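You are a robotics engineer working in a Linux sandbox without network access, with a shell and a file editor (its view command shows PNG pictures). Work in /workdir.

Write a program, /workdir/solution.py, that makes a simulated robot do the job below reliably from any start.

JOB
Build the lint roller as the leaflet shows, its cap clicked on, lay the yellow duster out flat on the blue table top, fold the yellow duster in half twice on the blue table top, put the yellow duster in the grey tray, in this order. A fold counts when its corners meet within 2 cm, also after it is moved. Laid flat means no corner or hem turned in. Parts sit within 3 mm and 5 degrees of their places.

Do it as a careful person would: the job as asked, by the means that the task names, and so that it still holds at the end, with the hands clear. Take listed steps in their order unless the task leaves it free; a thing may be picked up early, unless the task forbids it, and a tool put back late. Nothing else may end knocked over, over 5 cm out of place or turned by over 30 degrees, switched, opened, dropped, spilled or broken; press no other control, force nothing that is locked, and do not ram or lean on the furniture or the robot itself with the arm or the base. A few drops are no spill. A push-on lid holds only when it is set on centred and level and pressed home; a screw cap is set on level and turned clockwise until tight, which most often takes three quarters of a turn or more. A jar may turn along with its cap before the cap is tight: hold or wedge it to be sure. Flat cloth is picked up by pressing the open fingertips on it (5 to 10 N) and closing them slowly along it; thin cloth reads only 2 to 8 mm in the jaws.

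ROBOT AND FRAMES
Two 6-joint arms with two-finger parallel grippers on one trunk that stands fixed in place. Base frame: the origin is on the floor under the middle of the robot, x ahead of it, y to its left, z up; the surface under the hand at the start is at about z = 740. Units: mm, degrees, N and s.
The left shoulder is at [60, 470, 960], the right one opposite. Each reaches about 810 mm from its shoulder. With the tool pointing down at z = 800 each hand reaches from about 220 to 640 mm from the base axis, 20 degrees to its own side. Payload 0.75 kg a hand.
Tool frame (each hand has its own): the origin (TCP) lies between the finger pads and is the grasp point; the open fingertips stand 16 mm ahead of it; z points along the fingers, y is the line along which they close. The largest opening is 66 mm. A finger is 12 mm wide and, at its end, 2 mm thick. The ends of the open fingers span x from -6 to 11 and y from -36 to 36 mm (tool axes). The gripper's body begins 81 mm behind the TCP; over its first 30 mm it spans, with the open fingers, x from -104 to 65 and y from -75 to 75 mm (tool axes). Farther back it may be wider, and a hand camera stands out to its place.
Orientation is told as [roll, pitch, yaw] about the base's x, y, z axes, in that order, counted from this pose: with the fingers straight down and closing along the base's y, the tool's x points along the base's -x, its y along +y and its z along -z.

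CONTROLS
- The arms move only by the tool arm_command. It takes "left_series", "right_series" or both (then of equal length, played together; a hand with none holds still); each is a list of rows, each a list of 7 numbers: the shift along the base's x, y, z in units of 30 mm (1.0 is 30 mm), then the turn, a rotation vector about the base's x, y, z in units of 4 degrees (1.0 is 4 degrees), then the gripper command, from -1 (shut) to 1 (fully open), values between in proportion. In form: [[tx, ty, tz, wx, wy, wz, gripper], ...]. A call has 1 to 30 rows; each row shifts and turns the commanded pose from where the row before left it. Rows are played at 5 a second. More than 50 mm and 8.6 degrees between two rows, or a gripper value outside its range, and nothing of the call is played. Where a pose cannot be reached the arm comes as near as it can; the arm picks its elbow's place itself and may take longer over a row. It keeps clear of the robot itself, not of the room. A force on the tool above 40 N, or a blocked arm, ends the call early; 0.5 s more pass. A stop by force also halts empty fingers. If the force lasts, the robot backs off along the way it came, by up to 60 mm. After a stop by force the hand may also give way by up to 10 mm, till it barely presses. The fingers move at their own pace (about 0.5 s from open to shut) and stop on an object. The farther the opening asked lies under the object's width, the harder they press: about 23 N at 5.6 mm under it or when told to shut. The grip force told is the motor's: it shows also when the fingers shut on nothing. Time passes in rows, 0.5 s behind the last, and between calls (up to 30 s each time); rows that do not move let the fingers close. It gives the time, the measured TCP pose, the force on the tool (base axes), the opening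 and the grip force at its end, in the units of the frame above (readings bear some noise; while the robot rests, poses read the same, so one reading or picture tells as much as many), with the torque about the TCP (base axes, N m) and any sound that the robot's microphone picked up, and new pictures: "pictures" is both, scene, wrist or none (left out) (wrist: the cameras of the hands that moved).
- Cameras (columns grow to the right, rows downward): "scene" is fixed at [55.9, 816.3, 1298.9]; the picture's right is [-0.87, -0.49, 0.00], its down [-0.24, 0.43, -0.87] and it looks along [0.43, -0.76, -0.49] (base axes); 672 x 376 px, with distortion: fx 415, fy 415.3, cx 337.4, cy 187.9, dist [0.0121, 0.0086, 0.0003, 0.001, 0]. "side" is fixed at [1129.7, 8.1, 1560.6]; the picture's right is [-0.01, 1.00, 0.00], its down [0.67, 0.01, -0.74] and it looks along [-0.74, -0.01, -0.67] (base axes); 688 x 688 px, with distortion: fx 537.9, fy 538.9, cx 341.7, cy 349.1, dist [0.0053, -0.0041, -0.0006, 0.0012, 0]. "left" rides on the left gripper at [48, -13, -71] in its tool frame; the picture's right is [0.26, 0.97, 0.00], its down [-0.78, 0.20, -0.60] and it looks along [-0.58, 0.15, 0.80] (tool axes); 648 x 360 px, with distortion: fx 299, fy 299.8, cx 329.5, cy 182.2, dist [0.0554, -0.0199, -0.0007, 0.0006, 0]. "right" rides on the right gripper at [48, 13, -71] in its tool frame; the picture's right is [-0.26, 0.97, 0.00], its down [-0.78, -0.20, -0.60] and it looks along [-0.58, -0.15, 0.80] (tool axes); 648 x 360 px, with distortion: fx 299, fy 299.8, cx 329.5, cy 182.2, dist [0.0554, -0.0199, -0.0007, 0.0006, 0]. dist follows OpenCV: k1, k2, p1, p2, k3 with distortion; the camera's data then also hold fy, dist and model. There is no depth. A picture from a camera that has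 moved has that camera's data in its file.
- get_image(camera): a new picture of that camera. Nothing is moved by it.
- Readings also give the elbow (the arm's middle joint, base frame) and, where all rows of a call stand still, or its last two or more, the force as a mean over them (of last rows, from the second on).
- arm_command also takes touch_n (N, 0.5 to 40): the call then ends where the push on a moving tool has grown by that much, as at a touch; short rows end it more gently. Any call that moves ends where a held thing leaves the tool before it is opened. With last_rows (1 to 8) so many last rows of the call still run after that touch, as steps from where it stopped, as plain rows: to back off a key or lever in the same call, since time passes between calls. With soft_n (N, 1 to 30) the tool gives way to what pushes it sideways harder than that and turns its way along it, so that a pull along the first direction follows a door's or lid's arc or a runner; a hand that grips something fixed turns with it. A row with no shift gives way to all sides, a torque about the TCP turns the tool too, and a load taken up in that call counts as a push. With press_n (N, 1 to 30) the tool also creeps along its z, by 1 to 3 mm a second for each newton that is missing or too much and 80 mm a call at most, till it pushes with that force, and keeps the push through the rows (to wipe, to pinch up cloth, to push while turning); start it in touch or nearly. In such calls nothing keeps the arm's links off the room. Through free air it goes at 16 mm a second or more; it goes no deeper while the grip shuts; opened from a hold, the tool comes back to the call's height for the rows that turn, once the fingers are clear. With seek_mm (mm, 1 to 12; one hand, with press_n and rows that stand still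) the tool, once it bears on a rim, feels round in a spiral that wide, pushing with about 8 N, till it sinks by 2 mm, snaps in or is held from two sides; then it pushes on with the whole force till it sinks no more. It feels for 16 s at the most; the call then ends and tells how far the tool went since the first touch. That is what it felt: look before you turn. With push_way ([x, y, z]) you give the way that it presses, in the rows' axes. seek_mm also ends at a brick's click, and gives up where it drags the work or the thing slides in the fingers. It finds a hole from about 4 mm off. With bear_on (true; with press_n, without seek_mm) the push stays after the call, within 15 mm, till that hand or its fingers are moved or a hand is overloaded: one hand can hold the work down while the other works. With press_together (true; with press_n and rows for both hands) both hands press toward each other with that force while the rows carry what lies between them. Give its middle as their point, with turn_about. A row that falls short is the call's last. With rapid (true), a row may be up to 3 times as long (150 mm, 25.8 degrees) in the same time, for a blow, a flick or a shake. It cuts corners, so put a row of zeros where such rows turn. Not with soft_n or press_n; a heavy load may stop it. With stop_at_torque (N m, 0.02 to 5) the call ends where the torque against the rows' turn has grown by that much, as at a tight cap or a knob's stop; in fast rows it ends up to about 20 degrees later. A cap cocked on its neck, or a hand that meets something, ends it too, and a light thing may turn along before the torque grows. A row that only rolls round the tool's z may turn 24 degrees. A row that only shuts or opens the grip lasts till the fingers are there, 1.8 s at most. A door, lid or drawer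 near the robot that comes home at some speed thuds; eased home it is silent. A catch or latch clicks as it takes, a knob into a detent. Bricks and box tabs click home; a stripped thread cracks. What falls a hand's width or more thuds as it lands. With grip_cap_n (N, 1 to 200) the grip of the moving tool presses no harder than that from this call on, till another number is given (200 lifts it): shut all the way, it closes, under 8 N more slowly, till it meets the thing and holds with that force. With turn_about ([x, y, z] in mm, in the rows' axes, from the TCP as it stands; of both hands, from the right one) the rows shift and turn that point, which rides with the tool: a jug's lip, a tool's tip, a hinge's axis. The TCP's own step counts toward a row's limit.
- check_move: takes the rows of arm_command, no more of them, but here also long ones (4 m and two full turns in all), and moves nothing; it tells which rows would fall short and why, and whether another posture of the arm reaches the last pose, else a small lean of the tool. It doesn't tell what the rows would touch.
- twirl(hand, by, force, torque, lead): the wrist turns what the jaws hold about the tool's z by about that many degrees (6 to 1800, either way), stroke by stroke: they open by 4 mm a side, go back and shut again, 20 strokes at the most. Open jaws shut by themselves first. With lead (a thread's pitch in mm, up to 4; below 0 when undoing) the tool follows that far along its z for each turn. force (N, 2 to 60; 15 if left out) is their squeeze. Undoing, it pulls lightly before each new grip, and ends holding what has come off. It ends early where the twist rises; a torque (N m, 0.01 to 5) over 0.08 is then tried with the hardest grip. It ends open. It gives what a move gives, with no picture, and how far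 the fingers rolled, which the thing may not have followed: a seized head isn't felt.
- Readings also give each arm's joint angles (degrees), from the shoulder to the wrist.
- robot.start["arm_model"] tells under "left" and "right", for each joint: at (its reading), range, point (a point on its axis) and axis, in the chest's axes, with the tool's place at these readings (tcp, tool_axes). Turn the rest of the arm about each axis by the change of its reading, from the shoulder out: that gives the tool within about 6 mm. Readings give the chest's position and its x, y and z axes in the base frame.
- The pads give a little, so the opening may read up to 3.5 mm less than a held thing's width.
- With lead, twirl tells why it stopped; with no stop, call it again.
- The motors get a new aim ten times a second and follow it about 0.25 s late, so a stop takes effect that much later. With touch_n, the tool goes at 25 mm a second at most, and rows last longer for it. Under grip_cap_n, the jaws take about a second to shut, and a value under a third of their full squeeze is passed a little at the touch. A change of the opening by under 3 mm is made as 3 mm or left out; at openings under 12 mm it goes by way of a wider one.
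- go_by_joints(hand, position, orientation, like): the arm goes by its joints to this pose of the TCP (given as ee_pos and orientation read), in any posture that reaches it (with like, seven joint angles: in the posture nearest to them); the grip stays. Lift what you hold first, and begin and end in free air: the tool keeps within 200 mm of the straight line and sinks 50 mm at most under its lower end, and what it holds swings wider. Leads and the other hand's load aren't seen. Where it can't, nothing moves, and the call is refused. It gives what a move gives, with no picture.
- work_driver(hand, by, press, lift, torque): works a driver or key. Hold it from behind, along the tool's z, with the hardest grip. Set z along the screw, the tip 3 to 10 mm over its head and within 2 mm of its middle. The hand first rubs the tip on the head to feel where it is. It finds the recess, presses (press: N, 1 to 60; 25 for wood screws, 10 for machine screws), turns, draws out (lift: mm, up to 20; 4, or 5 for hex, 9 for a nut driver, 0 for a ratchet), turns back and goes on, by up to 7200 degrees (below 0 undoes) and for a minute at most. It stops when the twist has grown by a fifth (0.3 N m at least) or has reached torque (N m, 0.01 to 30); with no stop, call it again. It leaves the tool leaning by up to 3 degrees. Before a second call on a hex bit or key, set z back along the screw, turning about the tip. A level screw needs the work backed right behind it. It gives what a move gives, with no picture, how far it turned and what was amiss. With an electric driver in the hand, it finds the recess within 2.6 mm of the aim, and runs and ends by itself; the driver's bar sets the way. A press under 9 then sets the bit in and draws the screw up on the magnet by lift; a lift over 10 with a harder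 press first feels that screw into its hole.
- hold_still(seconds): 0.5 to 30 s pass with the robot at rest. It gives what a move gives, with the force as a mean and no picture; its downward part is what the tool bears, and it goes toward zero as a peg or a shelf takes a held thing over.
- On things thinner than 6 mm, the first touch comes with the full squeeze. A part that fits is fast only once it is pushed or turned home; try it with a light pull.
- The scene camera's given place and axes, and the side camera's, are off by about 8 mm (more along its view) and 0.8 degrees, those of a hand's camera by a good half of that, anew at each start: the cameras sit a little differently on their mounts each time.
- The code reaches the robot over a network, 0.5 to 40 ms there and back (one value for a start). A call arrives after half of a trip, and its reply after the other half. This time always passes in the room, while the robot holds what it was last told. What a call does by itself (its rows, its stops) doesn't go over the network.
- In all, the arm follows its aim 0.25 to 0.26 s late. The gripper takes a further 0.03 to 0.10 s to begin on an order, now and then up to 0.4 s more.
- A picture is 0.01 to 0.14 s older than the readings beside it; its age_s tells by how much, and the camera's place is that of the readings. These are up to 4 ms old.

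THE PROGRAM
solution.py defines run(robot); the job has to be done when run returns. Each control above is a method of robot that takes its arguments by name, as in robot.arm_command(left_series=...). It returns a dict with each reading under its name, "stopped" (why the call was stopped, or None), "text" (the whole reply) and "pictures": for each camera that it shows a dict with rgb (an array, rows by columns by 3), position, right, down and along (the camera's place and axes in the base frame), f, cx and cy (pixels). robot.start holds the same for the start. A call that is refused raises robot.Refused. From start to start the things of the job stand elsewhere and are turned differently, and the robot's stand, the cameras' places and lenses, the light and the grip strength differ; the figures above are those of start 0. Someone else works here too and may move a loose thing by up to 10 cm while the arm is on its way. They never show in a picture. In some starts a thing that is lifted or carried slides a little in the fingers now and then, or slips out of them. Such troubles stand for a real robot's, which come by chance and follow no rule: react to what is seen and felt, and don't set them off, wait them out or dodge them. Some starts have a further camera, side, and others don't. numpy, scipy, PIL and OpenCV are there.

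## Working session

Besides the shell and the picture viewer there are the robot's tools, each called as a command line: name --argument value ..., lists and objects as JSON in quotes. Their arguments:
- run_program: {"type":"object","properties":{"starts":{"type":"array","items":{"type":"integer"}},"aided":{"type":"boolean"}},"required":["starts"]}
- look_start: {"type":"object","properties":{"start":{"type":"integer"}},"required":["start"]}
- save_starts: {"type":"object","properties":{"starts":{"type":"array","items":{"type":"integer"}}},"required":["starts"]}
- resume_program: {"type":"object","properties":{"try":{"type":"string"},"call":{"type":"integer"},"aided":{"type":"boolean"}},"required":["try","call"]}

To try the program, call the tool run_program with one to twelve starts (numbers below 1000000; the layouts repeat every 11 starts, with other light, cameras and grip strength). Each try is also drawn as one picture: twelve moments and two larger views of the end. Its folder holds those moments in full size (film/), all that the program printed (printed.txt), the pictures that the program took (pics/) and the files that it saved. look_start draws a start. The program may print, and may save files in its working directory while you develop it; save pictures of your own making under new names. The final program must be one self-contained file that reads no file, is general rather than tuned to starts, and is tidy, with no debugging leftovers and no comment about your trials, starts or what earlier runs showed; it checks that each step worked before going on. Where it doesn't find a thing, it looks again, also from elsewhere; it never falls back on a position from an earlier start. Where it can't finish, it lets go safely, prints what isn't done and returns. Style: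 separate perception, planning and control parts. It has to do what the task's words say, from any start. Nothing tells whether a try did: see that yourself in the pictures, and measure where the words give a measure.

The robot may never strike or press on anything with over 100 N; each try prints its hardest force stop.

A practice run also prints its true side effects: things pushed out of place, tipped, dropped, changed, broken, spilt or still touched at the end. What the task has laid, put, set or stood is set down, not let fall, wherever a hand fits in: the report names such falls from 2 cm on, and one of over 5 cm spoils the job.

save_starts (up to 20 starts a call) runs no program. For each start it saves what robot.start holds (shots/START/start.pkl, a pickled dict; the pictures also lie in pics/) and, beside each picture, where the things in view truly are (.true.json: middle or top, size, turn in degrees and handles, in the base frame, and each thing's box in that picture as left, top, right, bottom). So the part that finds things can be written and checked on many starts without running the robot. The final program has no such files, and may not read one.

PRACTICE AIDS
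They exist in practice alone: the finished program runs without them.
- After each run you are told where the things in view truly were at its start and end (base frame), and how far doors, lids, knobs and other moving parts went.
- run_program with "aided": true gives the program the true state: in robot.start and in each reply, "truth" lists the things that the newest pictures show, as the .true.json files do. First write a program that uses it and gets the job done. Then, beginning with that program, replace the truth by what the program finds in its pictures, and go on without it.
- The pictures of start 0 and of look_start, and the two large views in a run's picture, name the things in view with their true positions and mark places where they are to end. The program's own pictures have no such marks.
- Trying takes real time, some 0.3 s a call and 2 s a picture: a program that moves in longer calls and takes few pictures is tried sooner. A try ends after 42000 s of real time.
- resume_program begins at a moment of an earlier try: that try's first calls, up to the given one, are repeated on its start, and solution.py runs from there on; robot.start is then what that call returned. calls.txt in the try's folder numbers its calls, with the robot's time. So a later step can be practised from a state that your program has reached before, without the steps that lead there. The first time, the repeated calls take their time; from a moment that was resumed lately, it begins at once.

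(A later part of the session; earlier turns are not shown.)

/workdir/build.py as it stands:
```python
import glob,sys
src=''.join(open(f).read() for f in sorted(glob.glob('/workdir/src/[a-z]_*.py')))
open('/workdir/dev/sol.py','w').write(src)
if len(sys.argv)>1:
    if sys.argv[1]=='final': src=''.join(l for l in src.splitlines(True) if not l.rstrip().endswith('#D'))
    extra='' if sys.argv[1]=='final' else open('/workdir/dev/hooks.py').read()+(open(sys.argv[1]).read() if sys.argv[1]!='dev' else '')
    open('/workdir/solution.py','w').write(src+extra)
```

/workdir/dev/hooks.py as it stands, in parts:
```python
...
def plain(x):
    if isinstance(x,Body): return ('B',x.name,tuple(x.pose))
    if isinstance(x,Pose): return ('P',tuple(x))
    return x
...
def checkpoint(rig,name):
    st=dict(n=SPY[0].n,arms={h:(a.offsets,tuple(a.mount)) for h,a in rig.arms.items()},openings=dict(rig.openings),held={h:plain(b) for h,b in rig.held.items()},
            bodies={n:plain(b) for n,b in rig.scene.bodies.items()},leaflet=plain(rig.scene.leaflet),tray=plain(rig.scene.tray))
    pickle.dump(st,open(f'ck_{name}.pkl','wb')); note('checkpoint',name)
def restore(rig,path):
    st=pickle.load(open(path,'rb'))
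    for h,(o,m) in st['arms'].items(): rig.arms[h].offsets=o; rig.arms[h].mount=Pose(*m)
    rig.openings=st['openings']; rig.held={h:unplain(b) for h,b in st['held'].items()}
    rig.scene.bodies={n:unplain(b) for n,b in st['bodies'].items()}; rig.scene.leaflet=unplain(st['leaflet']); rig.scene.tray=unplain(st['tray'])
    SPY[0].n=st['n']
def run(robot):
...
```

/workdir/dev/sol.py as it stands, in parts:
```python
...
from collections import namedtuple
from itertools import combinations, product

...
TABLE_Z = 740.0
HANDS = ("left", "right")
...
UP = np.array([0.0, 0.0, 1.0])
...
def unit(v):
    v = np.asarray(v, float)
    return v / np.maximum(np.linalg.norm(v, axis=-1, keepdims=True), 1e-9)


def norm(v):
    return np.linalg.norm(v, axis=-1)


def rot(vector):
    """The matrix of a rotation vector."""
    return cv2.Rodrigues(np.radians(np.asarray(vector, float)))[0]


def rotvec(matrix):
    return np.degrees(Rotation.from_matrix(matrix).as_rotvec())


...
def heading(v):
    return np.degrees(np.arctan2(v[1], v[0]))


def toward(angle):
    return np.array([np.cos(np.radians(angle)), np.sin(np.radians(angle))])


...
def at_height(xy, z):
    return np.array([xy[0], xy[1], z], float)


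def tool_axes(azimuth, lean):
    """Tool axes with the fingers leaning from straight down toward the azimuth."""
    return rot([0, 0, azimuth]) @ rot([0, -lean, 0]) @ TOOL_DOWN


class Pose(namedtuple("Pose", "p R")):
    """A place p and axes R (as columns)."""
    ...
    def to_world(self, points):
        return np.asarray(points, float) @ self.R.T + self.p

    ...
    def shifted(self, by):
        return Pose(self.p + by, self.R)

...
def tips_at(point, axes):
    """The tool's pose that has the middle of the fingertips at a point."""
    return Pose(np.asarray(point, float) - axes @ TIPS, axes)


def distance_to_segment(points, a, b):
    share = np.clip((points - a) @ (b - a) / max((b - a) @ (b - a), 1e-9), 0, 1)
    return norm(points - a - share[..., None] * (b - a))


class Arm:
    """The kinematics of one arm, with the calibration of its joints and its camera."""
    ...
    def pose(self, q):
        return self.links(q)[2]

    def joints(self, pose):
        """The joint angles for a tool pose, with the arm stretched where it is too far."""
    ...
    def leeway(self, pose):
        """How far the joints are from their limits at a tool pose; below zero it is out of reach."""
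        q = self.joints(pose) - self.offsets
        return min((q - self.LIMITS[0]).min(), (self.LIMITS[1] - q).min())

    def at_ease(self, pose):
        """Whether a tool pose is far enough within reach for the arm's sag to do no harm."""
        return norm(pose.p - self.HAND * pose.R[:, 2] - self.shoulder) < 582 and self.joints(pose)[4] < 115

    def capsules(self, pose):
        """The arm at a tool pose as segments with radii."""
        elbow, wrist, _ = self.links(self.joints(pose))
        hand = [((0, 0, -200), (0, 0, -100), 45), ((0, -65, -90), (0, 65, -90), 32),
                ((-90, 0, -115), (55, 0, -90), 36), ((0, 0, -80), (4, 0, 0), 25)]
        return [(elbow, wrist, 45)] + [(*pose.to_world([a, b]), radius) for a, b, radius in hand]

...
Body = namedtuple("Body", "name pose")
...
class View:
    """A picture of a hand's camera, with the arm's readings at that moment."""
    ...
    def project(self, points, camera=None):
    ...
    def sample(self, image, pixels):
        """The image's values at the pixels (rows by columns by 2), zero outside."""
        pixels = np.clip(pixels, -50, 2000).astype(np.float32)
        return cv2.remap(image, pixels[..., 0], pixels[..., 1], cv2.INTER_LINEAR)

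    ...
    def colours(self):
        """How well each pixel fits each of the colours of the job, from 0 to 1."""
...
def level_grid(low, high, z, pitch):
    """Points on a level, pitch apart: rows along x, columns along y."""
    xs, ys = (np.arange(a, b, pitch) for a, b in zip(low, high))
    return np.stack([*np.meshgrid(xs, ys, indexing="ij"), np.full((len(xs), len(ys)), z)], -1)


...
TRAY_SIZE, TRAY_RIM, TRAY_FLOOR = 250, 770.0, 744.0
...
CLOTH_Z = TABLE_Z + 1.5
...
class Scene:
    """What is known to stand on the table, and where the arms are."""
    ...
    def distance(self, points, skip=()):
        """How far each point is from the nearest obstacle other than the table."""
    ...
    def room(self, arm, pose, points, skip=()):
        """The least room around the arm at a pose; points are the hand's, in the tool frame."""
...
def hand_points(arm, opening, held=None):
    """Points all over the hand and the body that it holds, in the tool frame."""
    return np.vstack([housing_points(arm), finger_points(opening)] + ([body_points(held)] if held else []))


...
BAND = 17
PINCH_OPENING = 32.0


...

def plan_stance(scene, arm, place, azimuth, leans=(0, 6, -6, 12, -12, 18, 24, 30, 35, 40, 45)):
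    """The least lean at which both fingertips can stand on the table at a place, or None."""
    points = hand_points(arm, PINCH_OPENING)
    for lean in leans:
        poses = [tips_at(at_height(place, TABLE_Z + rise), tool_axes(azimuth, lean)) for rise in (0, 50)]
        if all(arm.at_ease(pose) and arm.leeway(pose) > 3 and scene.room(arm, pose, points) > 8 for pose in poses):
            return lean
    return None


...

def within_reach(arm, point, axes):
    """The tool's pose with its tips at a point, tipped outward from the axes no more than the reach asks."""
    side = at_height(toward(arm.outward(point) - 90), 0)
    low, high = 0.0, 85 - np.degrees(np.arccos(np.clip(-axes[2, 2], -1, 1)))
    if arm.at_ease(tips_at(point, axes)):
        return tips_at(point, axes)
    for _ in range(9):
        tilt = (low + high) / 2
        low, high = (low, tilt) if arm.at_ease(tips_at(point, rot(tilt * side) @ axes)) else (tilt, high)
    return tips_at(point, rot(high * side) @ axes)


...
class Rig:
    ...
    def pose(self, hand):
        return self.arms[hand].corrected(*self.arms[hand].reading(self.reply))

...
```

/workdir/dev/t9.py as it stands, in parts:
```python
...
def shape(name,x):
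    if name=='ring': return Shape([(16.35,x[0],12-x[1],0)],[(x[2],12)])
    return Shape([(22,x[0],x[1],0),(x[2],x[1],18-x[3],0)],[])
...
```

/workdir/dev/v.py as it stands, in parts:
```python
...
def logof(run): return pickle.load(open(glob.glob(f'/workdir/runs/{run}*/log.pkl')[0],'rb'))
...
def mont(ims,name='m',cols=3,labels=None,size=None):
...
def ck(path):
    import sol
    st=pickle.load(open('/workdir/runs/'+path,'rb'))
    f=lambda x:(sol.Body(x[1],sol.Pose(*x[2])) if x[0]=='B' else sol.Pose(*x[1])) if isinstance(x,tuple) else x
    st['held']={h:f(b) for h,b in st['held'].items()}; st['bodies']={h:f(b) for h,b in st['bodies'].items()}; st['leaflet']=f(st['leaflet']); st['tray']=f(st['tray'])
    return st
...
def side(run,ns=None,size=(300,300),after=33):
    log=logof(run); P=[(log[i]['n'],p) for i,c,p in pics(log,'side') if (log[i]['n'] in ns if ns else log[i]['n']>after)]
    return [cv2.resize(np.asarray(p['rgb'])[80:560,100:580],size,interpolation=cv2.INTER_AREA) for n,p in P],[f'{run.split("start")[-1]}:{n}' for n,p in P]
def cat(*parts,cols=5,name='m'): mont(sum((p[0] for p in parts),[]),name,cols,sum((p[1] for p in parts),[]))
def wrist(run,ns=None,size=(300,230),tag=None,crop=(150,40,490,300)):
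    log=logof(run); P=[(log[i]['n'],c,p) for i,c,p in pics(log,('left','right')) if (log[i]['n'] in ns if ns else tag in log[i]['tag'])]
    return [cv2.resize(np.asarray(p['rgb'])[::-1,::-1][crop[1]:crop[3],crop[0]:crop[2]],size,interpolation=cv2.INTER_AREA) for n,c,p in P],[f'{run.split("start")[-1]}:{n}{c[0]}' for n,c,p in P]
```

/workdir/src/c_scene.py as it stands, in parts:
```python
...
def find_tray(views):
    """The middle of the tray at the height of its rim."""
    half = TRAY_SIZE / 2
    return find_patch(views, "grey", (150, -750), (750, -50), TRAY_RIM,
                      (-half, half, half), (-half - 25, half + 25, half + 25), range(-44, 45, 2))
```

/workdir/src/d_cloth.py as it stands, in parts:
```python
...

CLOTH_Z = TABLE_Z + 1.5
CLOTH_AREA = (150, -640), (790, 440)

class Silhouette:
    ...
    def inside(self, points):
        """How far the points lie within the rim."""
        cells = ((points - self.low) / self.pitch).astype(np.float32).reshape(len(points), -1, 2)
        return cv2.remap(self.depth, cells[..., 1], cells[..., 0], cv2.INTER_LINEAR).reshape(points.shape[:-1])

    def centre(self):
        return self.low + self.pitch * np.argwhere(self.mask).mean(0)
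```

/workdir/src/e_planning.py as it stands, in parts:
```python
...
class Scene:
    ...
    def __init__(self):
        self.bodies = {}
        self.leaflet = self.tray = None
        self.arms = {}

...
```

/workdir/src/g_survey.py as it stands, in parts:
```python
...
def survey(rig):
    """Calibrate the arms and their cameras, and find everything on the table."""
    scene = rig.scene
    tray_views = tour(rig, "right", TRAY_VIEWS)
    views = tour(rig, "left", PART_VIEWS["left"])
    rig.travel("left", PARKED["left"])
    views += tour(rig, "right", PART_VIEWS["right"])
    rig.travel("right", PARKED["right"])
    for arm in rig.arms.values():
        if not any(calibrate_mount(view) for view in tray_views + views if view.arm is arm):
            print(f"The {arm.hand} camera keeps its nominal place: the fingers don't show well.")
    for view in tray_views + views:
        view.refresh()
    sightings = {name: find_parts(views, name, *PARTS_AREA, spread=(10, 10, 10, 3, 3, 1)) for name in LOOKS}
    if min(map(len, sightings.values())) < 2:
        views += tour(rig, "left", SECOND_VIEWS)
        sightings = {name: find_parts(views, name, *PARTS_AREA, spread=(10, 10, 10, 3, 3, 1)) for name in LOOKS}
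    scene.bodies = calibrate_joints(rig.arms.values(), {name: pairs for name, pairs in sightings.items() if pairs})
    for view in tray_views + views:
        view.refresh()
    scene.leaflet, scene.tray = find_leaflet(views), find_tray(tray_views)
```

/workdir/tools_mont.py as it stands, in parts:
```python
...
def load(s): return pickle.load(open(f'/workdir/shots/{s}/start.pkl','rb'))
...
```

resume_program --try "020_start5" --call 146 --aided true

```text
start 5: the program ran to its end; ended at 315 s after 61 calls; force stops 0; side effects: lr duster is still touched; picture: runs/021_start5/film.png
truly, at the start (base frame, mm): roller drum middle [413.0, 390.0, 784.0], turned 163.0 degrees; bearing ring middle [302.0, 156.0, 746.0], turned 130.0 degrees; fresh lint roll middle [336.0, 308.0, 790.0], turned -88.0 degrees; roller cover middle [456.0, 469.0, 802.0], turned -41.0 degrees; roller end cap middle [225.0, 356.0, 749.0], turned 158.0 degrees; yellow duster middle [383.0, -14.0, 761.0], its own corners [[452.0, 73.0, 748.0], [373.0, -22.0, 741.0], [281.0, -45.0, 742.0], [448.0, -35.0, 749.0]], 18% lying open; blue table top top [510.0, 5.0, 740.0], turned -90.0 degrees; tray top [340.0, -340.0, 744.0], turned -90.0 degrees; lint roller handle middle [440.0, 275.0, 849.0], turned -90.0 degrees; leaflet middle [637.0, 366.0, 873.0], turned -99.0 degrees; grey tray middle [340.0, -340.0, 755.0], turned -90.0 degrees
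truly, at the end (base frame, mm): roller drum middle [413.0, 390.0, 784.0], turned 163.0 degrees; bearing ring middle [310.0, 166.0, 746.0], turned 134.0 degrees; fresh lint roll middle [336.0, 308.0, 790.0], turned -88.0 degrees; roller cover middle [456.0, 469.0, 802.0], turned -41.0 degrees; roller end cap middle [225.0, 356.0, 749.0], turned 158.0 degrees; yellow duster middle [397.0, 2.0, 746.0], its own corners [[533.0, 138.0, 742.0], [473.0, -170.0, 741.0], [185.0, -99.0, 741.0], [383.0, 105.0, 741.0]], 69% lying open; blue table top top [510.0, 5.0, 740.0], turned -90.0 degrees; tray top [348.0, -355.0, 744.0], turned -88.0 degrees; grey tray middle [348.0, -355.0, 755.0], turned -88.0 degrees; lint roller handle middle [440.0, 275.0, 849.0], turned -90.0 degrees; leaflet middle [650.0, 395.0, 873.0], turned -99.0 degrees
```

resume_program --try "020_start5" --call 146 --aided true

```text
start 5: the program ran to its end; ended at 302 s after 43 calls; force stops 0; side effects: none; picture: runs/022_start5/film.png
truly, at the start (base frame, mm): roller drum middle [413.0, 390.0, 784.0], turned 163.0 degrees; bearing ring middle [302.0, 156.0, 746.0], turned 130.0 degrees; fresh lint roll middle [336.0, 308.0, 790.0], turned -88.0 degrees; roller cover middle [456.0, 469.0, 802.0], turned -41.0 degrees; roller end cap middle [225.0, 356.0, 749.0], turned 158.0 degrees; yellow duster middle [383.0, -14.0, 761.0], its own corners [[452.0, 73.0, 748.0], [373.0, -22.0, 741.0], [281.0, -45.0, 742.0], [448.0, -35.0, 749.0]], 18% lying open; blue table top top [510.0, 5.0, 740.0], turned -90.0 degrees; tray top [340.0, -340.0, 744.0], turned -90.0 degrees; lint roller handle middle [440.0, 275.0, 849.0], turned -90.0 degrees; leaflet middle [637.0, 366.0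, 873.0], turned -99.0 degrees; grey tray middle [340.0, -340.0, 755.0], turned -90.0 degrees
truly, at the end (base frame, mm): roller drum middle [413.0, 390.0, 784.0], turned 163.0 degrees; bearing ring middle [310.0, 166.0, 746.0], turned 134.0 degrees; fresh lint roll middle [336.0, 308.0, 790.0], turned -88.0 degrees; roller cover middle [456.0, 469.0, 802.0], turned -41.0 degrees; roller end cap middle [225.0, 356.0, 749.0], turned 158.0 degrees; yellow duster middle [292.0, -20.0, 751.0], its own corners [[344.0, 110.0, 750.0], [221.0, -192.0, 746.0], [458.0, -125.0, 752.0], [330.0, 137.0, 766.0]], 48% lying open; blue table top top [510.0, 5.0, 740.0], turned -90.0 degrees; tray top [348.0, -355.0, 744.0], turned -88.0 degrees; lint roller handle middle [440.0, 275.0, 849.0], turned -90.0 degrees; grey tray middle [348.0, -355.0, 755.0], turned -88.0 degrees; leaflet middle [650.0, 395.0, 873.0], turned -99.0 degrees
```

```bash
cd /workdir; for r in runs/02[12]_*; do echo $r; grep -v pull $r/out.txt | cut -c1-210; done
```

```text
runs/021_start5
[155] t=248 rt=32 PINCH  right op 32 press 7 roll 0: w 1.6 1.6 1.3 roll 0.2 0.1 F 7.4 9.7 dt 1.8 2.5 at [400. -70. 740.] [1.5 2.5 3.2] slide -0.3
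[161] t=256 rt=56  [[530, 143, 741], [503, -176, 741], [186, -96, 741], [383, 105, 741]] open 0.72 top 771.0 
[172] t=269 rt=85 PINCH  right op 20 press 7 roll 0: w 0.0 0.0 0.0 roll -0.1 -0.4 F 0.1 8.2 dt 1.7 2.4 at [400. -70. 740.] [4.1 5.2 5.7] slide -0.5
[178] t=276 rt=103  [[530, 142, 742], [504, -181, 741], [179, -90, 741], [383, 105, 741]] open 0.73 top 771.0 
[187] t=289 rt=142 PINCH  right op 46 press 7 roll 0: w 1.9 1.9 1.9 roll -0.0 0.2 F 6.7 9.2 dt 1.8 3.9 at [400. -70. 740.] [2.6 2.8 3.3] slide 1.8
[193] t=297 rt=169  [[530, 140, 741], [498, -184, 741], [172, -86, 741], [383, 105, 741]] open 0.74 top 771.0 
[204] t=313 rt=218 PINCH  right op 66 press 7 roll 0: w 2.2 2.2 2.2 roll -0.1 -0.1 F 1.5 8.9 dt 1.8 5.5 at [400. -70. 740.] [4.1 3.1 3.6] slide -0.7
Traceback (most recent call last):
  File "solution.py", line 1716, in run
    try: main(rig,spy)
         ~~~~^^^^^^^^^
  File "solution.py", line 1772, in main
    unpinch(rig,['right'],opening+4); rig.look('right'); duster(rig)
    ~~~~~~~^^^^^^^^^^^^^^^^^^^^^^^^^
  File "solution.py", line 1765, in unpinch
    rig.grip(h,(SHUT,opening),rest=rows,press_n=press,push_way=DOWNWARD)
    ~~~~~~~~^^^^^^^^^^^^^^^^^^^^^^^^^^^^^^^^^^^^^^^^^^^^^^^^^^^^^^^^^^^^
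  File "solution.py", line 1147, in grip
    return self.play({hand: []}, rest, opening, **options)
           ~~~~~~~~~^^^^^^^^^^^^^^^^^^^^^^^^^^^^^^^^^^^^^^
  File "solution.py", line 1133, in play
    self.reply = self.robot.arm_command(**series, **options)
                 ~~~~~~~~~~~~~~~~~~~~~~^^^^^^^^^^^^^^^^^^^^^
  File "solution.py", line 1692, in call
    r=getattr(s.r,name)(**kw); s.n+=1; s.keep(name,kw,r); return r
Refused: 1.121212121212121 is not a number from -1 to 1
runs/022_start5
[156] t=249 rt=36 PINCH  right op 46 press 9 roll 0: w 2.9 2.9 2.9 roll 0.4 0.5 F 7.9 10.7 dt 1.8 3.7 at [ 506. -153.  740.] [3.7 2.5 3.9] slide 2.7
[166] t=266 rt=93 PINCH twisted left op 46 press 9 roll 0: w 1.0 1.0 0.6 roll -0.7 -1.0 F 8.2 10.0 dt 1.8 2.7 at [535. 112. 740.] [ 2.1 -2.1  3.6] slide -5.5
[167] t=266 rt=94 both [[547, 141, 741], [518, -164, 774], [191, -105, 741], [387, 99, 741]] open 0.73 top 783.0 
[170] t=271 rt=110 taut 217 [[443, 93, 1007], [460, -157, 1140], [434, -132, 831], [460, 97, 950]] open 0.21 top 1149.0 
[172] t=277 rt=134 laid [[344, 110, 750], [239, -164, 773], [458, -125, 752], [331, 135, 766]] open 0.47 top 787.0 
[172] t=277 rt=134 checkpoint laid
[183] t=293 rt=157 flat2 [[344, 110, 750], [221, -192, 746], [458, -125, 752], [330, 137, 766]] open 0.48 top 787.0 
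[183] t=293 rt=157 checkpoint flat2
```

```bash
cd /workdir/dev && python3 -c "
from v import *
cat(wrist('021_start5',tag='main',size=(380,290)),wrist('022_start5',tag='xpinch',size=(380,290)),side('022_start5',size=(380,290),after=171),cols=4)"
```

```text
(no output)
```

View /workdir/view/m.png

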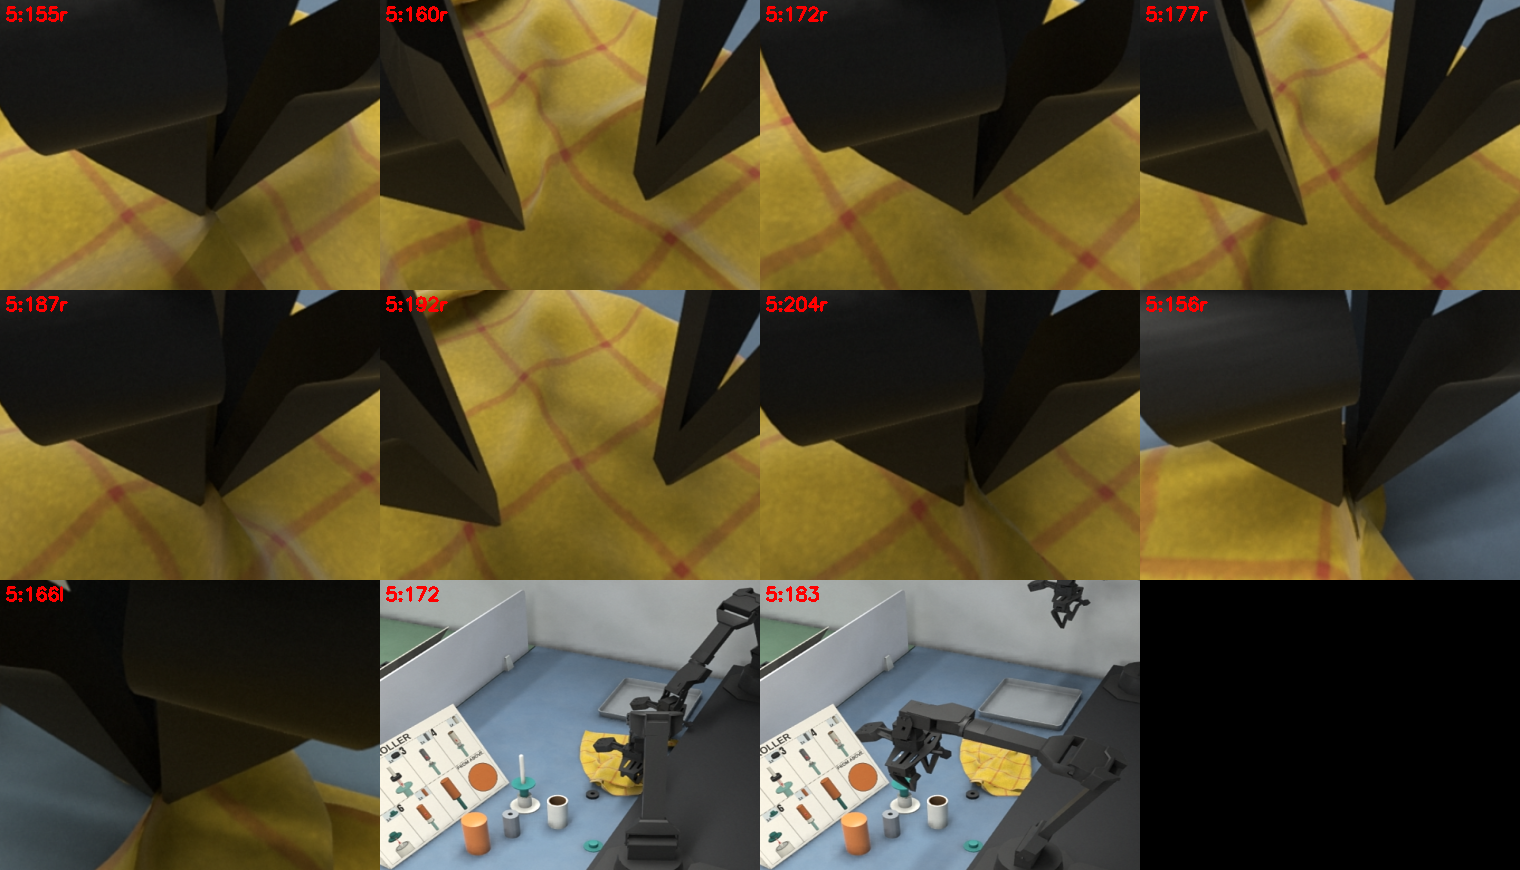

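```bash
cd /workdir && cp -r src src_bak_020 && python3 - <<'E'
import re
p='src/d_cloth.py'; s=open(p).read()
s=s.replace('CLOTH_Z = TABLE_Z + 1.5\n','CLOTH_SIZE = 350.0\nCLOTH_Z = TABLE_Z + 1.5\n')
s+='''
    def tip(self, way):
        """The point of the rim that lies farthest along a direction."""
        return self.rim[(self.rim @ way).argmax()]

    def is_hem(self, a, b):
        """Whether the rim runs straight from one square corner to another, a duster's width apart."""
        along = unit(b - a)
        inward = along[::-1] * [1, -1]
        inward *= np.sign(inward @ (self.centre() - a))
        line = np.linspace(a + 20 * along, b - 20 * along, 20)
        sides = np.array([[a + 22 * along + 50 * inward, b - 22 * along + 50 * inward]])
        return (abs(norm(b - a) - CLOTH_SIZE + 12) < 22 and self.inside(line[None] + 22 * inward).min() > 0
                and self.inside(line[None] - 14 * inward).max() < 0 and self.inside(sides).min() > 0)

    def corners(self):
        """The corners, counterclockwise, of the four straight lines that fit the rim best."""
        corners = cv2.boxPoints(cv2.minAreaRect(self.rim.astype(np.float32))).astype(float)
        corners = corners[np.argsort([heading(corner - corners.mean(0)) for corner in corners])]
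        for reach in (25, 10, 5):
            lines = []
            for a, b in zip(corners, np.roll(corners, -1, 0)):
                share = (self.rim - a) @ (b - a) / norm(b - a) ** 2
                points = self.rim[self.sure & (distance_to_segment(self.rim, a, b) < reach) & (np.abs(share - 0.5) < 0.46)]
                points = points if len(points) > 10 else np.array([a, b])
                dx, dy, x, y = cv2.fitLine(points.astype(np.float32), cv2.DIST_HUBER, 1.0, 0.01, 0.01).ravel()
                lines.append([dy, -dx, dx * y - dy * x])
            meets = np.cross(np.roll(lines, 1, 0), lines)
            if np.abs(meets[:, 2]).min() < 0.5:
                break
            corners = meets[:, :2] / meets[:, 2:]
        return corners


def sides_of(corners):
    return norm(np.roll(corners, -1, 0) - corners)


def rim_faults(silhouette, corners):
    """How far the worst corner is cut off, and how far the rim strays from the sides between the corners."""
    rim = silhouette.rim[silhouette.sure]
    stray = np.min([distance_to_segment(rim, a, b) for a, b in zip(corners, np.roll(corners, -1, 0))], 0)
    return max(norm(rim - corner).min() for corner in corners), np.percentile(stray, 99)
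'''
open(p,'w').write(s)
p='src/c_scene.py'; s=open(p).read()
s+='''

def find_table_front(views):
    """The x at which the table begins."""
    grid = level_grid((140, -300), (420, 300), TABLE_Z, 2.0)
    table, seen = np.zeros((2, len(grid)))
    for view in views:
        pixels = view.project(grid)
        table += view.sample(view.colours["table"] * view.free, pixels).sum(1)
        seen += view.sample(view.free.astype(np.float32), pixels).sum(1)
    return grid[np.cumsum(table / np.maximum(seen, 1) - 0.25).argmin(), 0, 0]
'''
open(p,'w').write(s)
p='src/g_survey.py'; s=open(p).read()
s=s.replace("find_tray(tray_views)\n","find_tray(tray_views)\n    scene.front = find_table_front(tray_views + views)\n")
open(p,'w').write(s)
p='src/e_planning.py'; s=open(p).read()
s=s.replace("self.leaflet = self.tray = None","self.leaflet = self.tray = self.front = None")
open(p,'w').write(s)
p='dev/hooks.py'; s=open(p).read()
s=s.replace("tray=plain(rig.scene.tray))","tray=plain(rig.scene.tray),front=rig.scene.front)").replace("    SPY[0].n=st['n']","    SPY[0].n=st['n']; rig.scene.front=st.get('front') or rig.scene.bodies['stand'].pose.p[0]-280")
open(p,'w').write(s)
E
python3 build.py; cd dev; cat > t21.py <<'E'
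from v import *; import sol,os
seen={}
for f in sorted(glob.glob('/workdir/runs/01[5-7]_*/ck_survey.pkl')+glob.glob('/workdir/runs/01[34]_*/ck_survey.pkl'),reverse=True):
    r=f.split('/')[-2]; L=int(r.split('start')[1])%11
    if L in seen: continue
    st=ck(r+'/ck_survey.pkl'); log=logof(r)
    if st['leaflet'] is None or st['tray'] is None: continue
    V=[]
    for d in log[1:st['n']+1]:
        for h in d.get('pictures',{}):
            a=sol.Arm(h); a.offsets=st['arms'][h][0]; a.mount=sol.Pose(*st['arms'][h][1]); V.append(sol.View(a,d['pictures'][h],d))
    fr=sol.find_table_front(V); seen[L]=(r,fr)
    print(L,r,'front',fr,'stand',st['bodies']['stand'].pose.p[:2],'tray',st['tray'].p[:2],'leaf',st['leaflet'].to_world([0,-210,0])[:2])
pickle.dump(seen,open('layouts.pkl','wb'))
E
python3 t21.py
```

```text
6 017_start39 front 178.0 stand [449.  224.9] tray [ 350. -390.] leaf [625.9 100.1]
5 017_start38 front 174.0 stand [444.4 274.1] tray [ 342. -342.] leaf [518.8 170. ]
4 017_start37 front 198.0 stand [492.2 275.1] tray [ 390. -338.] leaf [570.1 108.1]
3 017_start36 front 190.0 stand [489.1 220.4] tray [ 382. -394.] leaf [664.7  92.1]
2 017_start35 front 244.0 stand [543.4 221.7] tray [ 438. -390.] leaf [640.7 148.1]
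1 017_start34 front 240.0 stand [535.5 276.8] tray [ 434. -338.] leaf [692.5 103.2]
0 017_start33 front 194.0 stand [487.6 225.2] tray [ 386. -386.] leaf [665.9  76.1]
10 017_start32 front 200.0 stand [492.5 232.6] tray [ 398. -382.] leaf [567.5 139.2]
9 016_start31 front 198.0 stand [493.9 169.2] tray [ 382. -442.] leaf [620. -32.]
8 016_start30 front 194.0 stand [489.1 176.2] tray [ 386. -438.] leaf [691.3 -39.9]
7 016_start29 front 196.0 stand [494.1 121.9] tray [ 390. -490.] leaf [596. -88.]
```

```bash
cd /workdir/dev; cat > t22.py <<'E'
from v import *; import sol,os
seen=pickle.load(open('layouts.pkl','rb')); ims=[]
for L in (1,3,4,6):
    r=seen[L][0]; st=ck(r+'/ck_survey.pkl'); log=logof(r); V=[]
    for d in log[1:st['n']+1]:
        for h in d.get('pictures',{}):
            a=sol.Arm(h); a.offsets=st['arms'][h][0]; a.mount=sol.Pose(*st['arms'][h][1]); V.append(sol.View(a,d['pictures'][h],d))
    grid=sol.level_grid((140,-300),(420,300),740,2.0); t,s=np.zeros((2,len(grid))); im=np.zeros((*grid.shape[:2],3)); w=np.zeros(grid.shape[:2])+1e-3
    for v in V:
        px=v.project(grid); t+=v.sample(v.colours['table']*v.free,px).sum(1); k=v.sample(v.free.astype(np.float32),px); s+=k.sum(1); im+=v.sample(v.smooth,px)*k[...,None]; w+=k
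    print(L,[x for x in log[0]['truth'] if 'table' in x['name']][0]['top'],(100*t/np.maximum(s,1))[10:80:3].astype(int)); ims.append((im/w[...,None]).astype(np.uint8)[::-1,::-1])
mont(ims,cols=2,size=(600,280))
E
python3 t22.py
```

```text
1 [610.0, 5.0, 740.0] [14 14 14 15 15 14 14 13 11 11 10 10 10  9 81 94 92 90 88 87 86 86 86 86]
3 [560.0, -45.0, 740.0] [  1   5   5   6   5  15  54  87  85  86  88  91  99 100 100  98  98  98  98  96  94  93  91  90]
4 [560.0, 5.0, 740.0] [ 0  0  1  1  1  1  1 80 95 96 96 95 93 91 91 92 90 91 93 94 94 94 95 95]
6 [510.0, -45.0, 740.0] [  0   0   0   2  86 100 100 100  99  97  97  97  96  95  95  94  94  94  93  91  87  83  80  75]
```

View /workdir/view/m.png

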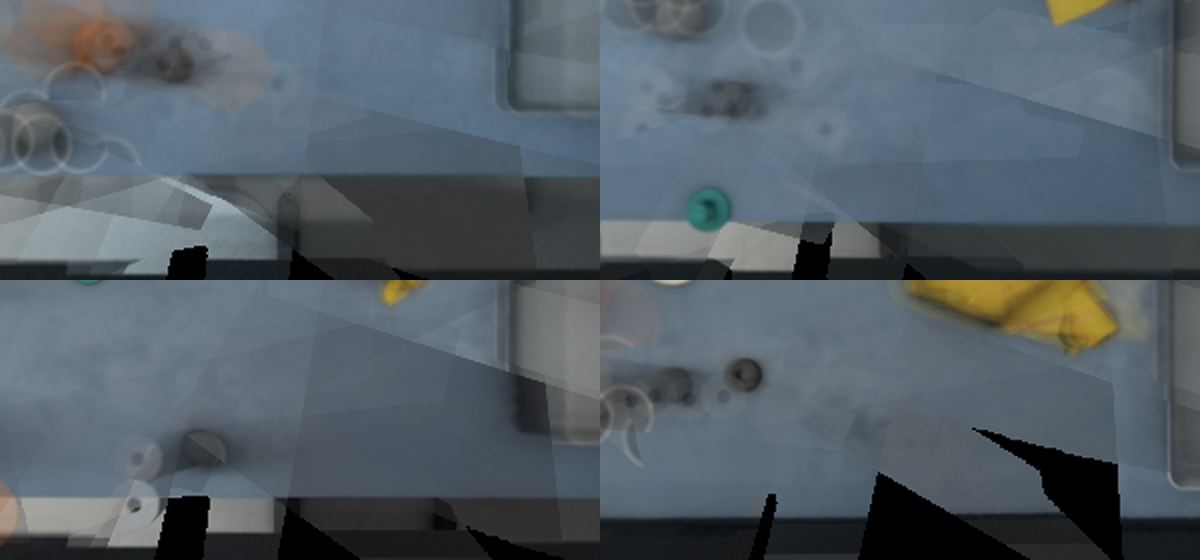

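```bash
cd /workdir && python3 - <<'E'
p='src/e_planning.py'; s=open(p).read()
a=s.index('def plan_stance'); b=s.index('def within_reach')
s=s[:a]+'''def plan_stance(scene, arm, place, azimuth, leans=LEANS):
    """The tool's pose with the first of the leans at which both fingertips can stand at a place, or None."""
    points = hand_points(arm, PINCH_OPENING)
    for lean in leans:
        poses = [tips_at(at_height(place, TABLE_Z + rise), tool_axes(azimuth, lean)) for rise in (0, 40)]
        if all(arm.at_ease(pose) and arm.leeway(pose) > 3 and scene.room(arm, pose, points) > 6 for pose in poses):
            return poses[0]
    return None


def lean_of(pose):
    return np.degrees(np.arccos(np.clip(-pose.R[2, 2], -1, 1)))


def plan_pinch(scene, arm, silhouette, tip, azimuths):
    """The tool's pose that has both fingertips on the cloth as near to a tip of it as can be, or None."""
    offsets = np.moveaxis(np.mgrid[-70:71:2.0, -70:71:2.0], 0, -1).reshape(-1, 2)
    options = []
    for azimuth in azimuths:
        feet = np.array([x * toward(azimuth) + y * (PINCH_OPENING / 2 + 1) * toward(azimuth + 90)
                         for x in (-4, 4) for y in (-1, 0, 1)])
        margin = silhouette.inside(tip + offsets[:, None] + feet).min(1)
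        cost = norm(offsets) + 4 * np.maximum(6 - margin, 0) + 1e3 * (margin < 2)
        pose = plan_stance(scene, arm, tip + offsets[cost.argmin()], azimuth) if cost.min() < 1e3 else None
        if pose is not None:
            options.append((cost.min() + 0.25 * lean_of(pose) + 0.03 * abs(azimuth - np.mean(azimuths)), pose))
    return min(options, key=lambda option: option[0], default=(0, None))[1]


'''+s[b:]
s=s.replace("PINCH_OPENING = 32.0\n","""PINCH_OPENING = 44.0
LEANS = (0, 6, -6, 12, -12, 18, 24, 30, 35, 40, 45)
SIDES = {"left": 1, "right": -1}
""")
s=s.replace("85 - np.degrees(np.arccos(np.clip(-axes[2, 2], -1, 1)))","85 - lean_of(Pose(point, axes))")
s+='''

# The free square of the table: the x of its near side and the y of its middle.
Ground = namedtuple("Ground", "near middle")


def plan_ground(scene):
    return Ground(max(scene.front + 20, 226), (scene.tray.p[1] + TRAY_SIZE / 2 + scene.bodies["stand"].pose.p[1] - 100) / 2)


class Line(namedtuple("Line", "centre angle span")):
    """A level line between the hands: its middle, its heading from the right hand to the left, and its length."""

    def end(self, hand):
        return self.centre + SIDES[hand] * self.span / 2 * toward(self.angle)

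    def azimuth(self, hand):
        return self.angle + 90 * (1 + SIDES[hand])

    def leans(self):
        """The leans that keep two hands that face each other along the line apart."""
        return [lean for lean in LEANS if 115 * toward(lean)[0] - 112 * toward(lean)[1] < self.span / 2 - 32]

    def stops(self, way, steps):
        """For both hands, a stop for each step: (shift along the way, height over the table, roll along the way)."""
        lean, axis = max(self.leans()[0], 8), np.cross(UP, at_height(way, 0))
        return {hand: [Pose(at_height(self.end(hand) + shift * way, TABLE_Z + height),
                            rot(roll * axis) @ tool_axes(self.azimuth(hand), lean)) for shift, height, roll in steps]
                for hand in HANDS}


# A duster that hangs from its middle line is drawn along these steps to lie folded.
FOLD_DEPTH = (CLOTH_SIZE - PINCH_OPENING) / 2
FOLD_STEPS = [(-195, FOLD_DEPTH + 45, 0), (-190, FOLD_DEPTH + 10, 0), (-145, FOLD_DEPTH - 20, 5),
              (-55, 55, 22), (0, 16, 35)]
HEM_MARGIN = 12.0


def ease_of(scene, arms, stops):
    """How well both hands get through their stops: the least of their room and leeway, and their arms' distance."""
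    worst = np.inf
    for places in zip(*stops.values()):
        poses = {hand: within_reach(arms[hand], *place) for hand, place in zip(stops, places)}
        scene.arms = {hand: arms[hand].capsules(pose) for hand, pose in poses.items()}
        for (hand, pose), place in zip(poses.items(), places):
            arm, tipped = arms[hand], norm(rotvec(pose.R @ place.R.T))
            worst = min(worst, scene.room(arm, pose, hand_points(arm, 10)[::3]) - 8, 2 * arm.leeway(pose) - 6, 35 - tipped)
    return worst


def plan_laying(scene, arms, span, turns, then=None):
    """Where to lay a duster that hangs from a fold between the hands: the fold's last place, and the way to it.

    then tells for such a pair whether the next step can be done from there.
    """
    scene, ground, options = copy(scene), plan_ground(scene), []
    for turn, side, x, y in product(turns, (1, -1), range(70, 260, 30), range(-120, 181, 30)):
        way, centre = toward(turn + 90 + 90 * side), np.array([ground.near + x, ground.middle + y])
        line = Line(centre + (CLOTH_SIZE / 4 - PINCH_OPENING / 2) * way, 90 + turn, span)
        cloth = np.array([centre + a * way + b * (span / 2 + HEM_MARGIN) * toward(line.angle)
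                          for a in (-130, -90, 0, 90) for b in np.linspace(-1, 1, 5)])
        free = min(scene.distance(np.column_stack([cloth, np.full(len(cloth), CLOTH_Z)])).min() - 20,
                   cloth[:, 0].min() - ground.near + 10)
        if free > 0:
            options.append((abs(turn - turns[0]) + 0.15 * norm(centre - [ground.near + 130, -70]), line, way))
    best = -np.inf, None
    for _, line, way in sorted(options, key=lambda option: option[0]):
        ease = ease_of(scene, arms, line.stops(way, FOLD_STEPS[:0:-1]))
        if ease > best[0] and (then is None or then(scene, line, way)):
            best = ease, (line, way)
        if best[0] > 0:
            break
    return best[1]


def plan_crease(scene, arms, line):
    """The poses in which both hands can pinch the ends of a line, or None."""
    scene.arms, poses = {}, {}
    for hand in HANDS:
        poses[hand] = plan_stance(scene, arms[hand], line.end(hand), line.azimuth(hand), line.leans())
        if poses[hand] is None:
            return None
        scene.arms = {hand: arms[hand].capsules(poses[hand])}
    return poses


def middle_line(centre, along, width):
    """The line on which the hands pinch a duster of a given width, with the left hand's end to the left."""
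    return Line(centre, heading(along * np.sign(along[1])), width - 2 * HEM_MARGIN)
'''
open(p,'w').write(s)
p='src/a_geometry.py'; s=open(p).read()
s=s.replace("from itertools import combinations, product","from copy import copy\nfrom itertools import product")
open(p,'w').write(s)
E
grep -n combinations src/*.py; python3 build.py; cd dev; cat > lay.py <<'E'
from v import *; import sol,time
from sol import *
def scene_of(L):
    r,fr=pickle.load(open('/workdir/dev/layouts.pkl','rb'))[L]; st=ck(r+'/ck_survey.pkl'); sc=Scene(); sc.front=fr; sc.leaflet=st['leaflet']; sc.tray=st['tray']
    s=st['bodies']['stand']; sc.bodies={'stand':s,'cover':Body('cover',s.pose.shifted(101.2*UP))}
    return sc,{h:Arm(h) for h in HANDS}
E
cat > t23.py <<'E'
from lay import *
for L in range(11):
    sc,arms=scene_of(L); g=plan_ground(sc); t=time.time()
    l0=middle_line(np.array([g.near+175,g.middle]),toward(90),350); p0=plan_crease(copy(sc),arms,l0)
    def second(line,way): return middle_line(line.centre-(87.5-22)*way,way,175)
    r=plan_laying(sc,arms,l0.span,(45,-45,60,-60,30,-30,75,-75,90),lambda s,l,w:plan_crease(s,arms,second(l,w)))
    print(L,np.round(g),p0 and [round(lean_of(p)) for p in p0.values()],end=' | ')
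    if r:
        l,w=r; l2=second(l,w); p=plan_crease(copy(sc),arms,l2)
        print('fold1',l.centre,l.angle,round(heading(w)),'ease %.0f'%ease_of(copy(sc),arms,l.stops(w,FOLD_STEPS)),'pinch2',l2.centre,round(l2.angle),[round(lean_of(q)) for q in p.values()],end=' | ')
        r=plan_laying(sc,arms,l2.span,(0,-20,20,-40,40))
        if r: l,w=r; print('fold2',l.centre,l.angle,round(heading(w)),'ease %.0f'%ease_of(copy(sc),arms,l.stops(w,FOLD_STEPS)),end=' ')
    print('%.1fs'%(time.time()-t))
E
python3 t23.py
```

```text
0 [226. -68.] [0, 0] | fold1 [ 416.  -133.4] 180 -90 ease -23 pinch2 [416.  -67.9] 90 [35, 35] | fold2 [436.2 -25.8] 130 40 ease -7 6.5s
1 [260. -18.] [0, 0] | fold1 [ 433.  -111.4] 165 -105 ease -33 pinch2 [450.  -48.1] 75 [35, 35] | fold2 [388.5 124.3] 70 160 ease -8 6.8s
2 [264. -72.] [0, 0] | fold1 [ 437.  -134.9] 165 -105 ease -28 pinch2 [454.  -71.7] 75 [35, 35] | fold2 [485.5 -79.3] 110 20 ease -8 7.7s
3 [226. -74.] [0, 0] | fold1 [ 429.  -137.6] 165 -105 ease -25 pinch2 [446.  -74.3] 75 [35, 35] | fold2 [436.2 -32.2] 130 40 ease -7 7.9s
4 [226. -19.] [0, 0] | fold1 [ 416.  -114.4] 180 -90 ease -28 pinch2 [416.  -48.9] 90 [35, 35] | fold2 [421.5 -48.9] 90 0 ease -3 5.4s
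5 [226. -21.] [0, 0] | fold1 [ 416. -117.] 180 -90 ease -27 pinch2 [416.  -51.5] 90 [35, 35] | fold2 [421.5 -81.5] 90 0 ease -11 6.0s
6 [226. -70.] [0, 0] | fold1 [ 416.  -135.5] 180 -90 ease -22 pinch2 [416. -70.] 90 [35, 35] | fold2 [ 354.5 -122.4] 110 -160 ease -8 7.2s
7 [ 226. -172.] [6, 0] | fold1 [ 399.  -108.3] 15 105 ease -68 pinch2 [ 416.  -171.6] 105 [35, 35] | fold2 [ 354.5 -164. ] 110 -160 ease 3 3.0s
8 [ 226. -118.] [0, 0] | fold1 [ 416.  -123.9] 180 -90 ease -25 pinch2 [416.  -58.4] 90 [35, 35] | fold2 [466.2 -76.3] 130 40 ease -3 7.8s
9 [ 226. -124.] [0, 0] | fold1 [ 416.  -129.4] 180 -90 ease -24 pinch2 [416.  -63.9] 90 [35, 35] | fold2 [466.2 -81.8] 130 40 ease -3 6.3s
10 [226. -62.] [0, 0] | fold1 [ 416.  -127.7] 180 -90 ease -24 pinch2 [416.  -62.2] 90 [35, 35] | fold2 [436.2 -20.1] 130 40 ease -7 6.7s
```

```bash
cd /workdir/dev; cat > t24.py <<'E'
from lay import *
def detail(sc,arms,stops):
    sc=copy(sc); out={h:[] for h in stops}
    for places in zip(*stops.values()):
        poses={h:within_reach(arms[h],*p) for h,p in zip(stops,places)}; sc.arms={h:arms[h].capsules(p) for h,p in poses.items()}
        for (h,p),pl in zip(poses.items(),places):
            out[h].append('r%.0f l%.0f t%.0f q%s'%(sc.room(arms[h],p,hand_points(arms[h],10)[::3]),arms[h].leeway(p),norm(rotvec(p.R@pl.R.T)),arms[h].joints(p)[3:].astype(int)))
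    for h in out: print('   ',h,' | '.join(out[h]))
if __name__=='__main__':
  sc,arms=scene_of(0); g=plan_ground(sc)
  for turn,side,c in [(45,1,(400,-60)),(45,-1,(400,-60)),(-45,1,(400,-60)),(-45,-1,(400,-60)),(75,1,(410,-70)),(75,-1,(410,-70)),(90,1,(410,-70))]:
    way=toward(turn+90+90*side); l=Line(np.array(c)+65*way,90+turn,326); print(turn,way,l.centre); detail(sc,arms,l.stops(way,FOLD_STEPS[1:]))
  for way in (toward(0),toward(180)):
    l=Line(np.array([400,-60])+65*way,90,151); print(way); detail(sc,arms,l.stops(way,FOLD_STEPS[1:]))
E
python3 t24.py
```

```text
45 [-0.7 -0.7] [ 354. -106.]
    left r52 l42 t0 q[ 0 60  1] | r93 l39 t0 q[-7 56 13] | r15 l28 t0 q[-26  62  39] | r-27 l12 t0 q[-33  76  47]
    right r118 l17 t29 q[  10   59 -107] | r118 l15 t10 q[   9   72 -106] | r48 l19 t0 q[  23   37 -126] | r1 l1 t0 q[ 83  20 167]
45 [0.7 0.7] [446. -14.]
    left r67 l35 t0 q[-4 69 32] | r44 l39 t0 q[ 1 58 24] | r70 l25 t0 q[ 31  42 -14] | r15 l28 t0 q[ 50  48 -41]
    right r124 l48 t0 q[   7   71 -111] | r102 l35 t0 q[   6   77 -107] | r67 l8 t16 q[   3   85 -102] | r35 l4 t42 q[  1  68 -99]
-45 [-0.7  0.7] [354. -14.]
    left r65 l11 t51 q[  18   32 -109] | r71 l12 t30 q[  12   48 -103] | r22 l20 t0 q[  14   43 -106] | r0 l-4 t0 q[  59   14 -155]
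    right r132 l37 t0 q[  2  54 -13] | r102 l30 t0 q[-6 48  1] | r17 l30 t0 q[-32  47  44] | r-27 l29 t0 q[-39  59  58]
-45 [ 0.7 -0.7] [ 446. -106.]
    left r16 l36 t0 q[  8  76 -98] | r23 l20 t0 q[  7  88 -95] | r43 l8 t35 q[  8  66 -97] | r27 l-12 t49 q[  7  76 -95]
    right r67 l40 t0 q[-4 57 29] | r44 l30 t0 q[ 2 48 16] | r48 l22 t0 q[ 37  39 -34] | r1 l32 t0 q[ 48  50 -57]
75 [-0.3 -1. ] [ 393.2 -132.8]
    left r93 l44 t0 q[-6 62 49] | r71 l39 t0 q[-10  67  55] | r22 l7 t4 q[-18  88  62] | r-24 l3 t31 q[-26  74  78]
    right r105 l13 t48 q[  12   40 -134] | r97 l13 t31 q[  13   53 -137] | r72 l9 t0 q[  23   67 -146] | r19 l-9 t0 q[  45   50 -176]
75 [0.3 1. ] [426.8  -7.2]
    left r65 l18 t17 q[-8 67 65] | r47 l16 t1 q[-4 76 60] | r34 l12 t0 q[15 30 39] | r28 l2 t0 q[ 80  20 -32]
    right r132 l22 t0 q[   5   92 -140] | r103 l16 t7 q[   2   88 -135] | r74 l8 t35 q[  -8   65 -119] | r35 l-13 t49 q[ -14   75 -111]
90 [-0. -1.] [ 410. -135.]
    left r67 l45 t0 q[-8 67 71] | r62 l32 t0 q[-9 75 73] | r29 l8 t20 q[-14  78  80] | r-19 l3 t47 q[-21  61  92]
    right r104 l12 t53 q[  12   35 -145] | r94 l12 t39 q[  14   47 -150] | r71 l3 t12 q[  27   63 -164] | r32 l-7 t0 q[  38   69 -174]
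[1. 0.]
    left r84 l16 t0 q[ 33  33 -56] | r94 l22 t0 q[ 40  39 -65] | r13 l15 t0 q[ 46  62 -67] | r-41 l-3 t12 q[ 53  73 -71]
    right r84 l18 t0 q[ 44  35 -77] | r94 l24 t0 q[ 48  41 -85] | r63 l26 t0 q[ 47  61 -83] | r26 l5 t0 q[ 46  81 -72]
[-1.  0.]
    left r73 l15 t1 q[ 30  65 -62] | r67 l25 t0 q[ 31  48 -68] | r71 l-10 t0 q[  58    7 -101] | r27 l-33 t0 q[-152   19  111]
    right r95 l30 t0 q[ 36  62 -79] | r94 l29 t0 q[ 40  46 -88] | r50 l-3 t0 q[ 108   15 -162] | r16 l-59 t0 q[-179   33  129]
```

```bash
cd /workdir && python3 - <<'E'
p='src/e_planning.py'; s=open(p).read()
a=s.index('    def stops(self, way, steps)'); b=s.index('HEM_MARGIN = 12.0')
s=s[:a]+'''    def stops(self, way, steps):
        """For both hands, a stop for each step: a shift along the way and a height over the table."""
        lean = max(self.leans()[0], 8)
        return {hand: [Pose(at_height(self.end(hand) + shift * way, TABLE_Z + height), tool_axes(self.azimuth(hand), lean))
                       for shift, height in steps] for hand in HANDS}


# A duster that hangs from its middle line is drawn along these steps to lie folded.
FOLD_DEPTH = (CLOTH_SIZE - PINCH_OPENING) / 2
FOLD_STEPS = [(-195, FOLD_DEPTH + 45), (-190, FOLD_DEPTH + 10), (-145, FOLD_DEPTH - 20), (-55, 55), (0, 14)]
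'''+s[b:]
s=s.replace("2 * arm.leeway(pose) - 6, 35 - tipped)","2 * arm.leeway(pose) - 6, 45 - tipped)")
open(p,'w').write(s)
E
python3 build.py; cd dev; python3 t23.py
```

```text
0 [226. -68.] [0, 0] | fold1 [446.  -32.4] 180 90 ease -5 pinch2 [446.  -97.9] 90 [35, 35] | fold2 [421.5 -67.9] 90 0 ease 13 3.0s
1 [260. -18.] [0, 0] | fold1 [450.   17.4] 180 90 ease -12 pinch2 [450.  -48.1] 90 [35, 35] | fold2 [324.5 -78.1] 90 180 ease 5 2.8s
2 [264. -72.] [0, 0] | fold1 [454.  -36.2] 180 90 ease -6 pinch2 [ 454.  -101.7] 90 [35, 35] | fold2 [328.5 -71.7] 90 180 ease 7 3.1s
3 [226. -74.] [0, 0] | fold1 [446.  -38.8] 180 90 ease -5 pinch2 [ 446.  -104.3] 90 [35, 35] | fold2 [421.5 -74.3] 90 0 ease 13 2.8s
4 [226. -19.] [0, 0] | fold1 [416.   16.6] 180 90 ease -6 pinch2 [416.  -48.9] 90 [35, 35] | fold2 [421.5 -78.9] 90 0 ease 5 1.4s
5 [226. -21.] [0, 0] | fold1 [416.  14.] 180 90 ease -6 pinch2 [416.  -51.5] 90 [35, 35] | fold2 [421.5 -81.5] 90 0 ease 5 1.9s
6 [226. -70.] [0, 0] | fold1 [446.  -34.5] 180 90 ease -5 pinch2 [ 446. -100.] 90 [35, 35] | fold2 [421.5 -70. ] 90 0 ease 13 2.9s
7 [ 226. -172.] [6, 0] | fold1 [ 399.  -108.3] 15 105 ease -36 pinch2 [ 416.  -171.6] 105 [35, 35] | fold2 [ 290.5 -111.6] 90 180 ease 1 1.5s
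8 [ 226. -118.] [0, 0] | fold1 [ 446.  -183.9] 180 -90 ease -9 pinch2 [ 446.  -118.4] 90 [35, 35] | fold2 [421.5 -88.4] 90 0 ease 9 2.8s
9 [ 226. -124.] [0, 0] | fold1 [416.    1.6] 180 90 ease -6 pinch2 [416.  -63.9] 90 [35, 35] | fold2 [421.5 -63.9] 90 0 ease 4 1.6s
10 [226. -62.] [0, 0] | fold1 [446.  -26.7] 180 90 ease -5 pinch2 [446.  -92.2] 90 [35, 35] | fold2 [421.5 -62.2] 90 0 ease 13 2.2s
```

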